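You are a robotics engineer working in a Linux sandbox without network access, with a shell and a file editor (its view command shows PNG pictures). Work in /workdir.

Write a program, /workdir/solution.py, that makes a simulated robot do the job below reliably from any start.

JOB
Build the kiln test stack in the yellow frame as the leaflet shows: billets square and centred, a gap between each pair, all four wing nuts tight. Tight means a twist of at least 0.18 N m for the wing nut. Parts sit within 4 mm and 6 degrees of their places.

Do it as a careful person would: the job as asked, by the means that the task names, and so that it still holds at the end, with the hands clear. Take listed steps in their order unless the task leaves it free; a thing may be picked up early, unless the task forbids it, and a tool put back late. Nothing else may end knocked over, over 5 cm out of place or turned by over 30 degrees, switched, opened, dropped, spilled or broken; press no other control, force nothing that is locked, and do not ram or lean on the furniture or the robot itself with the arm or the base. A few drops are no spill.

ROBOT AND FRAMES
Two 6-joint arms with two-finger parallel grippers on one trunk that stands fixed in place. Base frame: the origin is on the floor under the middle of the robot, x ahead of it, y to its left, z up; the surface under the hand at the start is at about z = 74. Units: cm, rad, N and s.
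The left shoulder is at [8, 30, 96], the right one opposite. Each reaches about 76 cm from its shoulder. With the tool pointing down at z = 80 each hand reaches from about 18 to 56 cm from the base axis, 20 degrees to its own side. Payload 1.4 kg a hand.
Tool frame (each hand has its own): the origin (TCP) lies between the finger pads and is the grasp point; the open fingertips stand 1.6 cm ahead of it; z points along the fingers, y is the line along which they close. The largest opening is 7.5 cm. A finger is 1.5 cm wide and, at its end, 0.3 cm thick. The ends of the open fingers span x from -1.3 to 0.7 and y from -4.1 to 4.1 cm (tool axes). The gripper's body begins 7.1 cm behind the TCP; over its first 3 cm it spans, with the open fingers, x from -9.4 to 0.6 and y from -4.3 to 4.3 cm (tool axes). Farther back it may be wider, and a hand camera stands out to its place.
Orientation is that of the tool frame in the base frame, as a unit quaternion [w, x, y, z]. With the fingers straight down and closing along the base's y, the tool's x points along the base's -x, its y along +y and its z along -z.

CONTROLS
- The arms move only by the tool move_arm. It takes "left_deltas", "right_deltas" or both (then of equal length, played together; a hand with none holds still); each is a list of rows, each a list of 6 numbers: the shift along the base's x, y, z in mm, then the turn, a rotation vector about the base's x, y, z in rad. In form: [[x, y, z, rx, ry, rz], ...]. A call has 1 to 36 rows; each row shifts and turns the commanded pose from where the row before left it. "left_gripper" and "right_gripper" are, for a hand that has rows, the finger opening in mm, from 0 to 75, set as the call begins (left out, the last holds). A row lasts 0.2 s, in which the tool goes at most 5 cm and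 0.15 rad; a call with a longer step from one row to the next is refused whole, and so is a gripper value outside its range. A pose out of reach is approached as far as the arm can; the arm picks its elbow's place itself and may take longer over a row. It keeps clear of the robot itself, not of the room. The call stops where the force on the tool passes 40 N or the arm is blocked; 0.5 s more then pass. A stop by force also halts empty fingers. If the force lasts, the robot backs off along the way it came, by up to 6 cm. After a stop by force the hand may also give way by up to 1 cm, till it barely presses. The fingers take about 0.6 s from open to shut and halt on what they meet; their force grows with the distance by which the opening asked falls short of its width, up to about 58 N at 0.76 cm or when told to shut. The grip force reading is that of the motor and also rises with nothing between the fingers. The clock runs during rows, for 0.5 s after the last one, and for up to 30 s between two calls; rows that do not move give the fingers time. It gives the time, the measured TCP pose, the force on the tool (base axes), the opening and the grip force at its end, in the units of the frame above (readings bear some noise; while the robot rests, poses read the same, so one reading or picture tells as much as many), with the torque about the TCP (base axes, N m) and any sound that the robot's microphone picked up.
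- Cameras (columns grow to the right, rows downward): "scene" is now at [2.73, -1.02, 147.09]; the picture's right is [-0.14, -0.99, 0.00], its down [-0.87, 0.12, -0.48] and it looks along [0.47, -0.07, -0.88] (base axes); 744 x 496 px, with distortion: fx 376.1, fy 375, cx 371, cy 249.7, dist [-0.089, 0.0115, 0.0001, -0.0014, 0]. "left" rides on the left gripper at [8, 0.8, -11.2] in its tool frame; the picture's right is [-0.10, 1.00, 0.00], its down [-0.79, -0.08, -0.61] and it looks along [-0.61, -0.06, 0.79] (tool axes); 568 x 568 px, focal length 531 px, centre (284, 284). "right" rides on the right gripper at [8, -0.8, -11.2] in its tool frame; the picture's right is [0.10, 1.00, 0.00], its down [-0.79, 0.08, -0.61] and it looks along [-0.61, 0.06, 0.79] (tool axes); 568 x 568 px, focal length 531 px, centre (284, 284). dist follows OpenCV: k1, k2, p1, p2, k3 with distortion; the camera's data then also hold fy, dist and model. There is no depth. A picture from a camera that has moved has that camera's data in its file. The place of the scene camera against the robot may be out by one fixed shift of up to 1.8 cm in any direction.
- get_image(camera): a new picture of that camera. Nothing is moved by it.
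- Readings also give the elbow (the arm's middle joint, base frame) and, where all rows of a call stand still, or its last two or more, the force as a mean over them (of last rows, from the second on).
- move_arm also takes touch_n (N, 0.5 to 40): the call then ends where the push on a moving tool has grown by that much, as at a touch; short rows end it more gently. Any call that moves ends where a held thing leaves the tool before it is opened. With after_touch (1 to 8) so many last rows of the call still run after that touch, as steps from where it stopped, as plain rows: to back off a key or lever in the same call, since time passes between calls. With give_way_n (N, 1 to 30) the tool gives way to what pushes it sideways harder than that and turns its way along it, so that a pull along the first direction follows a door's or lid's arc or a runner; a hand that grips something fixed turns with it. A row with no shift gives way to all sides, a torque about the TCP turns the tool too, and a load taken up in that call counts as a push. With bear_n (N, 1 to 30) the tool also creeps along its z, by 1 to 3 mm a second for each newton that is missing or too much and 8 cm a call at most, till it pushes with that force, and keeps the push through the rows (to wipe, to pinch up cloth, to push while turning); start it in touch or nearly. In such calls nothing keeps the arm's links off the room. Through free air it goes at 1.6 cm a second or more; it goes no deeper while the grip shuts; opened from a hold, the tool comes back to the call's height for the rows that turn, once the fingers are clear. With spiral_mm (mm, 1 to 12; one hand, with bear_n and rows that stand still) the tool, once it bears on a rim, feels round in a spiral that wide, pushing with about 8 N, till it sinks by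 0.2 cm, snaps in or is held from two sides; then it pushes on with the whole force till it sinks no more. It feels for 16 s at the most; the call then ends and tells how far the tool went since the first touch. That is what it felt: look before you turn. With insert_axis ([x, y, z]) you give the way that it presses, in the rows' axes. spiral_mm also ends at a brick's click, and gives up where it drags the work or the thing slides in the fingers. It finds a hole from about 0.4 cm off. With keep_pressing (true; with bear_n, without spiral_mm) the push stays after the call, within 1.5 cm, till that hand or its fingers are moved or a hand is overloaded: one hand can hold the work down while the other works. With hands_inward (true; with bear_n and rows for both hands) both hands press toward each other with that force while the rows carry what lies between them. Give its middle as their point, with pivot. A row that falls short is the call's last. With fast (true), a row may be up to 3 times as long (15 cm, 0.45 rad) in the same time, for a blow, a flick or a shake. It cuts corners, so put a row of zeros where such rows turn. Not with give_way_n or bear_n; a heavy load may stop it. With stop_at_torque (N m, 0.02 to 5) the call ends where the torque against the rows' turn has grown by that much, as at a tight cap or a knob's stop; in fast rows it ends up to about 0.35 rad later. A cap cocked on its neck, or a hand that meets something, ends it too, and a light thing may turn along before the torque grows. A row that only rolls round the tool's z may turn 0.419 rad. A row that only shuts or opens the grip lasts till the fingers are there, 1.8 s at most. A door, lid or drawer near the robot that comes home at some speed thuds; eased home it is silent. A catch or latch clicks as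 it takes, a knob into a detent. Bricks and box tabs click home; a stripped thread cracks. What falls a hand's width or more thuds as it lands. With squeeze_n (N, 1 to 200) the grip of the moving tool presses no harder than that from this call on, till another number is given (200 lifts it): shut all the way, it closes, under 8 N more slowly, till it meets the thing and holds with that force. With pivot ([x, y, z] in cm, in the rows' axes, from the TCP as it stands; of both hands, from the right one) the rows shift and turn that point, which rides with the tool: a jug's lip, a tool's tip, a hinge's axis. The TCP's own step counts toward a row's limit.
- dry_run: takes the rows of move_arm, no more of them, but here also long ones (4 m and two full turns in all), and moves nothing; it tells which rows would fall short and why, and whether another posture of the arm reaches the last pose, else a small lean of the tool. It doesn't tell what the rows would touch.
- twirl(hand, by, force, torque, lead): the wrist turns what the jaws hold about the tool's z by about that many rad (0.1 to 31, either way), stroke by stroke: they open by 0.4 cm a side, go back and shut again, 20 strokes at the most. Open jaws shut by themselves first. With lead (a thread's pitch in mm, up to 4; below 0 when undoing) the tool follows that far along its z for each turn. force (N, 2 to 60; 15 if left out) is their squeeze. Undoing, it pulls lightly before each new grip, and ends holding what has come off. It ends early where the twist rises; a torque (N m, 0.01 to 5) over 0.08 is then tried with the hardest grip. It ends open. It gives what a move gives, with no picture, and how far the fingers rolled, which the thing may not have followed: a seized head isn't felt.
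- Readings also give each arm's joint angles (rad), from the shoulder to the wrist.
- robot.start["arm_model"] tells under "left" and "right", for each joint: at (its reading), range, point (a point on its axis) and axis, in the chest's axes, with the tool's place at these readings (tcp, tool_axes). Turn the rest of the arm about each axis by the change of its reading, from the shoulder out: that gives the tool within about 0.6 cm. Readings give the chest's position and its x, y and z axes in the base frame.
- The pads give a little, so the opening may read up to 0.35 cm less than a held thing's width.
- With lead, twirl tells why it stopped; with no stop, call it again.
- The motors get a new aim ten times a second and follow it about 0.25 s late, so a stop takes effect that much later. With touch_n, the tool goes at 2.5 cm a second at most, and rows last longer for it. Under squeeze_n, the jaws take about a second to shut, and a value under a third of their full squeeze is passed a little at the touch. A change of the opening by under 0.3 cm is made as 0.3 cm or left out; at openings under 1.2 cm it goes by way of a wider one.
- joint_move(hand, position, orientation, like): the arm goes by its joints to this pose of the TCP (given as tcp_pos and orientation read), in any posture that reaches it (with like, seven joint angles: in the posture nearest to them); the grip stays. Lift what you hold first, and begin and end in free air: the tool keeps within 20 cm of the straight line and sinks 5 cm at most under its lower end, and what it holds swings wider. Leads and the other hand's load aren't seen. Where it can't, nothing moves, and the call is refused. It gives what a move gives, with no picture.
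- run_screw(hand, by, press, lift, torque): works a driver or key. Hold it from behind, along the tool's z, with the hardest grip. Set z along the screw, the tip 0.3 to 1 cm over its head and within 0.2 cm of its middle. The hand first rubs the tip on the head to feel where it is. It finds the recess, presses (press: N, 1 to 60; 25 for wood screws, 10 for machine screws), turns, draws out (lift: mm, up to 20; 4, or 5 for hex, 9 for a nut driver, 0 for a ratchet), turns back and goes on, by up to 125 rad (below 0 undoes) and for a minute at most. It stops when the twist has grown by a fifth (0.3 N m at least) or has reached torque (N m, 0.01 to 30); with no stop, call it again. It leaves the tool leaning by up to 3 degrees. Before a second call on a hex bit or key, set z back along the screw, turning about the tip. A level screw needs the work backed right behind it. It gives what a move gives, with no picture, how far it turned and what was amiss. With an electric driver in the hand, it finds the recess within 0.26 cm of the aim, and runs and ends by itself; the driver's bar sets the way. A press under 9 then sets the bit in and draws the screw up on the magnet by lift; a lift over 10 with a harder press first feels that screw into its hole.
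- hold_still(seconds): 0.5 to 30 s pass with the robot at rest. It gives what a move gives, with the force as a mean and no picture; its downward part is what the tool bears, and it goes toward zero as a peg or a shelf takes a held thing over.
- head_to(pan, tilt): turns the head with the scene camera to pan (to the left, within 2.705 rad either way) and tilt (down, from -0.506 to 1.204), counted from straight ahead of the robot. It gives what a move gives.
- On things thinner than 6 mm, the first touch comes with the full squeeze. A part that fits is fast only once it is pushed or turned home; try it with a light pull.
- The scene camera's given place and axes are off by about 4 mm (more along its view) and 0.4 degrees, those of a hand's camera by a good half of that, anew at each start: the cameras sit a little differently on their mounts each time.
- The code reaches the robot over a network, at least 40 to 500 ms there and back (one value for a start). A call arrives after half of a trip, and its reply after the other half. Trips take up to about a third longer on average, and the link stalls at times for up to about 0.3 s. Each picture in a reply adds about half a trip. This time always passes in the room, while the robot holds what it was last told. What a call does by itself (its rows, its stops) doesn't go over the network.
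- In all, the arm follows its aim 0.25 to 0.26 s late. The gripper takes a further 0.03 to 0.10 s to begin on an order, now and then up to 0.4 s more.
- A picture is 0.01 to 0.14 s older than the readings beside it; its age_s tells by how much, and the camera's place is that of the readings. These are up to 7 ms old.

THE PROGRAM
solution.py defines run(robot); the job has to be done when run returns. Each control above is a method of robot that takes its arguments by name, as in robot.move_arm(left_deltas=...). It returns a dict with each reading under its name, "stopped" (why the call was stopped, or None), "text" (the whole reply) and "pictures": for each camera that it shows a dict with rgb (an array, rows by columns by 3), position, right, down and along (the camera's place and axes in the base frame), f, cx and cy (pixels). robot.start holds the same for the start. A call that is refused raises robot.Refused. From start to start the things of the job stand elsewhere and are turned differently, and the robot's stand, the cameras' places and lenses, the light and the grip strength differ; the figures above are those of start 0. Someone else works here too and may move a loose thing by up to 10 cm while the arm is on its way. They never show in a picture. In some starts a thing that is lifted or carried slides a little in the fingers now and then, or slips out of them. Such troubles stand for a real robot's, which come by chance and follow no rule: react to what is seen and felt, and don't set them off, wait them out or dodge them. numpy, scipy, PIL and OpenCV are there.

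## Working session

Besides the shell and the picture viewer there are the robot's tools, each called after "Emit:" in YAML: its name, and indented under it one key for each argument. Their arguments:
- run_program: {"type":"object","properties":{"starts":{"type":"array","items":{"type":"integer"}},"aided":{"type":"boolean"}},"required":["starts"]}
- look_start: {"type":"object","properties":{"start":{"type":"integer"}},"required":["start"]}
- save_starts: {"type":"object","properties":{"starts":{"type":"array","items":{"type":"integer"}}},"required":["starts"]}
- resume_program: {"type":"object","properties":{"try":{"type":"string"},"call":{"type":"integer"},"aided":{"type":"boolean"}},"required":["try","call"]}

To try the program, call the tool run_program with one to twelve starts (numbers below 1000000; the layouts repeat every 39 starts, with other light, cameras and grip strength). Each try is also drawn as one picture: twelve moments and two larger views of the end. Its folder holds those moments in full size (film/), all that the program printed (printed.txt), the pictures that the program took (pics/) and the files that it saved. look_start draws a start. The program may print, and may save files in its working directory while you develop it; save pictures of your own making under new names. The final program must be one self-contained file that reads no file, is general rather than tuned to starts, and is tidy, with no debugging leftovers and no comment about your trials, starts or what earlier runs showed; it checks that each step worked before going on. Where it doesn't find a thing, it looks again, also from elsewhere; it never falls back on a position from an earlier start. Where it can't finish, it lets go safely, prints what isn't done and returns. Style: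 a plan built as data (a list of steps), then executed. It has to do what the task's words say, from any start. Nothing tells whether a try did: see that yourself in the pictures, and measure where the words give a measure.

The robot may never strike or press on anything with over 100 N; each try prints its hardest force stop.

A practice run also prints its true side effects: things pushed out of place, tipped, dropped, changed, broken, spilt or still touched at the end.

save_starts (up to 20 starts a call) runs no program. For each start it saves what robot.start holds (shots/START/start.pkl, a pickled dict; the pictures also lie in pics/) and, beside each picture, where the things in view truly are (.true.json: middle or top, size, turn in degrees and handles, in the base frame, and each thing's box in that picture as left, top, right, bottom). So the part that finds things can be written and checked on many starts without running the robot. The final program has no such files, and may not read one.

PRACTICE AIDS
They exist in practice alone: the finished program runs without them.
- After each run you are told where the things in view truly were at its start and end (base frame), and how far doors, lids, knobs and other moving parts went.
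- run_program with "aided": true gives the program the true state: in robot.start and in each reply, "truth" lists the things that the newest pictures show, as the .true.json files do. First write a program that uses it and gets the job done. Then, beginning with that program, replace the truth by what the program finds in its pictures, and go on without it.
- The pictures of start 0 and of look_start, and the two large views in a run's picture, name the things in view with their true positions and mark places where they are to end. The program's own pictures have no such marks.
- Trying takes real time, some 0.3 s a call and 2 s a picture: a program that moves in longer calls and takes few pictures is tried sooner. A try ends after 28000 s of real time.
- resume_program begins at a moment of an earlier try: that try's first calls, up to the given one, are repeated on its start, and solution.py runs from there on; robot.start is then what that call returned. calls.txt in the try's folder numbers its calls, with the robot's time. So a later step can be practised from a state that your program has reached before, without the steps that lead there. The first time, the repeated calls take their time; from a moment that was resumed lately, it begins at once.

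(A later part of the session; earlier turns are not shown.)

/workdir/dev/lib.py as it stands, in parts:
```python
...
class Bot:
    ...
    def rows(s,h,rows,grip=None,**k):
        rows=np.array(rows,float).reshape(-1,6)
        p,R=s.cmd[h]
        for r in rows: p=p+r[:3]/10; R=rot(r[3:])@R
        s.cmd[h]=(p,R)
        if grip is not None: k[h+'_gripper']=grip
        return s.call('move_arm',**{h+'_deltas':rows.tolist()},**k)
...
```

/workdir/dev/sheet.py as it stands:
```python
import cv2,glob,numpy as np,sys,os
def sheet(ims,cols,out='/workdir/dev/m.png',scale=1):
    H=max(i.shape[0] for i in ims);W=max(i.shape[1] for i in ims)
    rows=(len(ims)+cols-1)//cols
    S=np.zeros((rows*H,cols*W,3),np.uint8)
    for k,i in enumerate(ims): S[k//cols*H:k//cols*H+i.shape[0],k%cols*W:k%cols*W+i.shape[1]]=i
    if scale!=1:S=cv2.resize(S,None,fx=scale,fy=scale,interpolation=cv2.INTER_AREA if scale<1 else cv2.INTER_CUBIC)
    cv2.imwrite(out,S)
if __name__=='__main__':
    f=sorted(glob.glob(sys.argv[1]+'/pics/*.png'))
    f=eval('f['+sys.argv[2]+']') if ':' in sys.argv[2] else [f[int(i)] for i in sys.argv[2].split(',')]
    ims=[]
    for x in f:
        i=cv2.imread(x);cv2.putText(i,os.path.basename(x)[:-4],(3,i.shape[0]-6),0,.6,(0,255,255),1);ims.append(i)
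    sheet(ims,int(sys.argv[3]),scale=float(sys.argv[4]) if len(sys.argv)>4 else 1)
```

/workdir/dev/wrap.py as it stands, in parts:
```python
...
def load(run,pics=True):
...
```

```bash
cd /workdir/dev; python3 - <<'E'
from wrap import *
s,L=load('021')
for n,name,k,r,t in L[:4]:
    if 'spiral_mm' in k: print(r['stopped']); print([l for l in r['text'].split('\n') if not l.startswith(('left','chest','head'))])
s,L=load('025')
print(sum(t for *_,t in L), L[-1][3].get('time'), s['time'], len(L))
E
cat dbg.py; python3 -c "
import json
for t in json.load(open('/workdir/shots/1/pics/000_scene.true.json')):
    if 'nut' in t['name']: print(t)
"; ls /workdir/shots/1/pics; cut -c1-200 ../runs/025_start39/notes.txt | head -40
```

```text
stopped in row 2 (right hand): it sank and bears again, or is held from two sides; the commanded pose is now the measured one
['time: 666.2', 'right_tcp_pos: [29.86, -16.34, 91.98]', 'right_orientation: [-0.004, -0.638, 0.769, -0.038]', 'right_force: [0.2, 0.9, 1.2]', 'right_mean force: [-0.4, -0.04, 8.16]', 'right_ft_torque: [0.0, 0.02, -0.04]', 'right_width: 3.89', 'right_finger_force: 27.3', 'right_joint angles: [0.67, 0.161, 0.0, 1.904, 1.082, 1.648, -0.716]', 'right_elbow: [10.89, -26.1, 122.1]', "right joints allow a turn about the tool's z of: [2.967, -1.222]", 'the right tool went since the first touch: [-0.01, 0.19, -0.77]', 'stopped in row 2 (right hand): it sank and bears again, or is held from two sides; the commanded pose is now the measured one']
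160.64295053482056 965.4 890.3 44
import pickle,json,glob,sys,time
import kiln as K
from kiln import *
from sheet import sheet
np.set_printoptions(precision=2,suppress=True,linewidth=170)
HH={'red-ended billet':('red',3.0),'green-ended billet':('green',2.4),'blue-ended billet':('blue',1.8),'drilled sticker':('sticker',1.6),'clamp bar':('bar',1.8)}
def truth_things(T):
    out=[]
    for t in T:
        if t['name'] in HH:
            k,h=HH[t['name']]
            if 'billet' in t['name']: out.append(Thing(k,flat(*t['centre'],np.radians(t['yaw']))))
            else: out.append(Thing(k,flat(*t['centre'],np.radians(t['yaw']+90))))
    return out
def shot(s):
    return pickle.load(open(f'/workdir/shots/{s}/start.pkl','rb')),json.load(open(f'/workdir/shots/{s}/pics/000_scene.true.json'))['things']
def draw(view,things,k=1,box=None,gain=None,screens=(),spacing=5,text=''):
    im=view.rgb[...,::-1]
    g=gain or min(3,200/np.percentile(im,95)); im=np.clip(im*g,0,255).astype(np.uint8)
    im=im.copy(); cs,_=cv2.findContours(view.hidden,cv2.RETR_LIST,cv2.CHAIN_APPROX_NONE); cv2.drawContours(im,cs,-1,(255,120,0),1)
    x0,y0,x1,y1=box or (0,0,im.shape[1],im.shape[0])
    im=cv2.resize(im[y0:y1,x0:x1],None,fx=k,fy=k,interpolation=cv2.INTER_CUBIC)
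    for t in things:
        e=Edges(view,t,[*things,*screens],spacing); o,tr=e.measure(1.5)
        for u,oo,tt in zip(e.pixels,o,tr):
            c=(0,255,0) if tt>.3 and abs(oo)<1.2 else (255,0,255)
            p=(u+.5-(x0,y0))*k-.5
            cv2.circle(im,tuple(np.rint(p*8).astype(int)),8 if k>1.4 else 5,c,-1,cv2.LINE_AA,3)
    cv2.putText(im,text,(3,im.shape[0]-6),0,.5,(0,255,255),1)
    return im
def rough_mask(v,h):
    m=v.hidden
    for P in ([(0,325),(100,255),(145,195),(158,205),(130,455),(280,465),(285,530),(410,530),(408,260),(425,220),(490,300),(568,360),(568,568),(0,568)],):
        P=np.array(P)
        if h=='left': P=P*[-1,1]+[567,0]; P=np.vstack([P[:4],[(437,440),(285,450),(285,510),(160,520)],P[8:]])
        cv2.fillPoly(m,[P.astype(np.int32)],1)
class Fake:
    def __init__(s,start): s.start=start
000_left.json
000_left.png
000_left.true.json
000_right.json
000_right.png
000_right.true.json
000_scene.json
000_scene.png
000_scene.true.json
1 fit right (frame) 0.90 196 0.71 [-0.02 -0.01 -0.01 | -0.0 0.0 0.0]
1 on rod 0.54 (0.94 215) [0.01 0.02 0.07] 157.77 <1>
4 turn 85.17 [-0.00 -0.03 -0.08 | 0.2 0.2 -0.3] Mz 0.050 J6 0.023 [-0.70 -0.90 0.10] 3.88 897.90
6 turn 175.17 [0.01 -0.04 -0.08 | 0.1 0.2 -0.1] Mz 0.040 J6 0.065 [-0.60 -1.00 -0.40] 1.57 905.40
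8 turn 265.17 [-0.04 -0.05 -0.06 | 0.2 0.3 -0.5] Mz 0.040 J6 0.008 [-0.20 -0.10 0.10] 3.86 912.60
10 turn 276.63 [0.01 0.06 0.03 | 0.4 -0.0 0.3] Mz 0.040 J6 0.110 [-0.10 0.40 -1.90] 1.57 918.20
11 turn 288.09 [0.05 -0.03 0.03 | 0.4 -0.1 0.2] Mz 0.060 J6 0.118 [1.30 1.00 -2.20] 1.57 919.40
12 turn 299.55 [0.03 0.01 0.04 | 0.2 -0.2 -0.1] Mz 0.030 J6 0.048 [1.40 1.00 -1.30] 1.57 920.60
13 turn 311.01 [0.01 0.00 -0.00 | 0.1 -0.0 -0.1] Mz 0.060 J6 0.042 [0.40 -0.30 -0.40] 1.57 921.80
14 turn 322.47 [0.08 -0.01 0.01 | -0.1 0.2 0.1] Mz 0.060 J6 0.083 [-0.50 -1.10 -0.60] 1.57 923.00
15 turn 333.93 [0.07 -0.01 -0.00 | -0.1 0.1 0.1] Mz 0.000 J6 0.081 [0.90 -0.40 0.00] 1.57 924.30
16 turn 345.39 [0.09 -0.06 -0.01 | -0.0 0.1 0.5] Mz 0.030 J6 0.176 [-0.30 -1.50 -0.20] 1.57 925.50
17 turn 355.17 [0.08 -0.07 -0.02 | -0.2 0.0 -0.0] Mz -0.010 J6 0.075 [-1.60 -0.60 0.30] 1.57 926.70
19 turn 366.63 [0.02 0.01 0.04 | 0.4 0.1 0.5] Mz 0.060 J6 0.165 [0.20 1.10 -0.20] 3.86 932.00
20 turn 378.09 [0.05 -0.02 0.04 | 0.2 -0.0 0.5] Mz 0.050 J6 0.159 [0.10 -0.10 -0.30] 3.86 933.20
21 turn 389.55 [0.05 -0.02 0.03 | 0.3 -0.0 0.4] Mz 0.100 J6 0.144 [0.30 0.40 -0.60] 3.86 934.40
22 turn 394.13 [0.04 -0.01 0.02 | 0.2 -0.0 0.5] Mz 0.040 J6 0.158 [0.50 -0.20 -1.70] 3.86 935.20
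23 turn 405.59 [0.01 -0.01 -0.02 | 0.1 -0.0 0.1] Mz 0.040 J6 0.071 [1.50 -0.60 2.40] 3.86 936.40
24 turn 417.05 [0.06 -0.03 0.01 | 0.2 0.1 0.4] Mz 0.050 J6 0.148 [-1.30 0.10 -0.40] 3.86 937.60
25 turn 428.51 [0.06 -0.01 0.00 | -0.0 0.3 -0.0] Mz 0.100 J6 0.069 [-0.20 -1.90 -0.30] 3.86 938.90
26 turn 433.09 [0.05 -0.01 0.03 | -0.0 -0.0 -0.2] Mz 0.050 J6 0.032 [0.80 -0.50 -1.80] 3.86 939.70
27 turn 444.55 [0.06 -0.03 0.01 | -0.1 0.1 -0.2] Mz 0.070 J6 0.039 [0.80 -3.40 -0.20] 3.86 940.90
28 turn 445.17 [0.05 -0.03 0.03 | 0.0 0.1 0.2] Mz 0.010 J6 0.117 [1.30 -0.20 0.50] 3.86 941.70
30 turn 456.63 [-0.01 -0.10 0.00 | 0.2 0.2 0.2] Mz 0.070 J6 0.132 [1.60 0.90 0.20] 1.57 947.00
31 turn 468.09 [-0.04 -0.07 0.00 | 0.3 -0.1 0.5] Mz 0.060 J6 0.160 [1.30 0.40 0.30] 1.57 948.20
32 turn 479.55 [-0.03 -0.07 0.01 | 0.2 0.1 0.4] Mz 0.080 J6 0.157 [1.40 -0.10 -0.70] 1.57 949.50
33 turn 491.01 [-0.03 -0.07 0.00 | 0.2 0.0 0.3] Mz 0.070 J6 0.130 [2.00 1.10 -0.40] 1.57 950.70
34 turn 502.47 [-0.05 -0.06 -0.03 | 0.0 0.1 0.2] Mz 0.080 J6 0.103 [-0.50 -2.20 0.10] 1.57 951.90
35 turn 513.93 [-0.00 -0.07 -0.04 | -0.0 0.3 0.1] Mz 0.090 J6 0.092 [-0.80 -1.50 0.30] 1.57 953.10
36 turn 525.39 [-0.02 -0.04 -0.05 | 0.2 0.2 0.3] Mz 0.070 J6 0.135 [0.00 0.30 -0.10] 1.57 954.30
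37 turn 535.17 [-0.02 -0.00 -0.07 | 0.1 0.2 -0.2] Mz 0.040 J6 0.030 [-0.60 -0.50 0.40] 1.57 955.50
39 turn 546.63 [0.03 -0.06 0.05 | 0.1 0.1 0.3] Mz 0.080 J6 0.142 [1.40 0.60 -1.40] 3.86 960.70
40 turn 558.09 [0.12 -0.11 0.02 | -0.1 -0.6 4.5] Mz 0.730 J6 0.862 [1.90 -0.70 0.20] 3.86 961.90
40 CHECKPOINT seated call 40 t 961.90
41 turn 562.67 [0.18 -0.04 0.03 | -0.1 -0.8 4.5] Mz 0.690 J6 0.848 [2.70 -0.60 -0.70] 3.86 962.70
42 turn 567.26 [0.19 0.01 0.05 | -0.1 -0.6 3.1] Mz 0.420 J6 0.593 [2.20 0.00 -0.50] 3.84 963.50
43 turn 571.84 [0.20 0.03 0.06 | -0.0 -0.5 2.1] Mz 0.290 J6 0.416 [2.10 -0.60 0.10] 3.77 964.30
44 turn 576.42 [-0.27 -0.26 0.19 | -0.3 0.2 -0.3] Mz -0.020 J6 0.050 [-0.40 0.80 1.60] 1.46 965.40 stopped in row 1 (right hand): the held thing left the tool; the commanded pose is now the measured oTraceback (most recent call last):
  File "<string>", line 4, in <module>
    if 'nut' in t['name']: print(t)
                ~^^^^^^^^
TypeError: string indices must be integers, not 'str'
```

```bash
cd /workdir/dev; python3 - <<'E'
from wrap import *
for run in ('025','016'):
    s,L=load(run); t0=s['time']; rows=[]
    for n,name,k,r,t in L:
        t1=r.get('time',t0); rows.append((name,t1-t0,t)); t0=t1
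    for nm in('move_arm','get_image'):
        a=np.array([(x[1],x[2]) for x in rows if x[0]==nm]); print(run,nm,len(a),a.sum(0))
import json
for s in (1,2):
  for t in json.load(open(f'/workdir/shots/{s}/pics/000_scene.true.json'))['things']:
    if 'nut' in t['name']: print(t)
E
```

```text
025 move_arm 43 [ 75.1       158.9774065]
025 get_image 1 [0.         1.66554403]
016 move_arm 46 [120.2        119.10062814]
016 get_image 15 [ 0.         16.30535078]
{'name': 'wing nut', 'centre': [36.0, 34.1, 74.8], 'size': [4.0, 1.7, 2.2], 'yaw': 56.0, 'tilt': 90, 'foot_top_z': [74.0, 75.7], 'box': [162, 295, 180, 309]}
{'name': 'wing nut', 'centre': [43.5, 28.6, 75.1], 'size': [4.0, 1.7, 2.2], 'yaw': -9.0, 'tilt': 0, 'foot_top_z': [74.0, 76.2], 'box': [189, 256, 199, 274]}
{'name': 'wing nut', 'centre': [33.3, -59.4, 74.8], 'size': [4.0, 1.7, 2.2], 'yaw': -13.0, 'tilt': 90, 'foot_top_z': [74.0, 75.7], 'box': [564, 214, 577, 230]}
{'name': 'wing nut', 'centre': [28.0, 55.3, 75.1], 'size': [4.0, 1.7, 2.2], 'yaw': -5.0, 'tilt': 0, 'foot_top_z': [74.0, 76.2], 'box': [108, 286, 123, 306]}
{'name': 'wing nut', 'centre': [34.3, 55.9, 75.1], 'size': [4.0, 1.7, 2.2], 'yaw': -25.0, 'tilt': 0, 'foot_top_z': [74.0, 76.2], 'box': [116, 259, 134, 276]}
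{'name': 'wing nut', 'centre': [27.9, -26.2, 75.1], 'size': [4.0, 1.7, 2.2], 'yaw': -23.0, 'tilt': 0, 'foot_top_z': [74.0, 76.2], 'box': [529, 345, 542, 366]}
{'name': 'wing nut', 'centre': [52.7, -33.4, 75.1], 'size': [4.0, 1.7, 2.2], 'yaw': -5.0, 'tilt': 0, 'foot_top_z': [74.0, 76.2]}
```

```bash
cd /workdir/runs; for r in 008_start0 008_start4; do echo $r; ls -l --time-style=full-iso $r/pics | awk '{print $7,$9}' | sed -n '2p;$p'; ls -l --time-style=full-iso $r | awk '{print $7,$9}'; done; nproc; free -g | head -2; ps aux --sort=-%cpu | head -5 | cut -c1-200
```

```text
008_start0
00:00:00.000000000 000_left.json
00:00:00.000000000 175_left.png
 
00:00:00.000000000 calls.txt
06:22:42.343725692 film
00:00:00.000000000 film.png
06:22:26.927725041 log.pkl
06:22:24.563724942 log.txt
06:22:26.884027073 pics
06:16:43.127710540 printed.txt
06:16:42.468579109 solution.py
008_start4
00:00:00.000000000 000_left.json
00:00:00.000000000 154_right.png
 
00:00:00.000000000 calls.txt
06:22:15.843724574 film
00:00:00.000000000 film.png
06:22:01.783723981 log.pkl
06:22:01.711723978 log.txt
06:21:53.668490486 pics
06:16:42.995783606 printed.txt
06:16:42.353498036 solution.py
2
               total        used        free      shared  buff/cache   available
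Mem:               3           0           3           0           0           3
USER       PID %CPU %MEM    VSZ   RSS TTY      STAT START   TIME COMMAND
root         1  0.2  0.3  65300 13232 ?        S<Ll 05:47   0:22 /process_api --firecracker-init --addr 0.0.0.0:2024 --max-ws-buffer-size 32768 --block-local-connections --log-vsock-port 5002 --contro
root      1618  0.1  0.0      0     0 ?        I    06:16   0:15 [kdamond.0]
root      2700  0.0  0.0      0     0 ?        I    07:12   0:00 [kworker/1:0-cgroup_pidlist_destroy]
```

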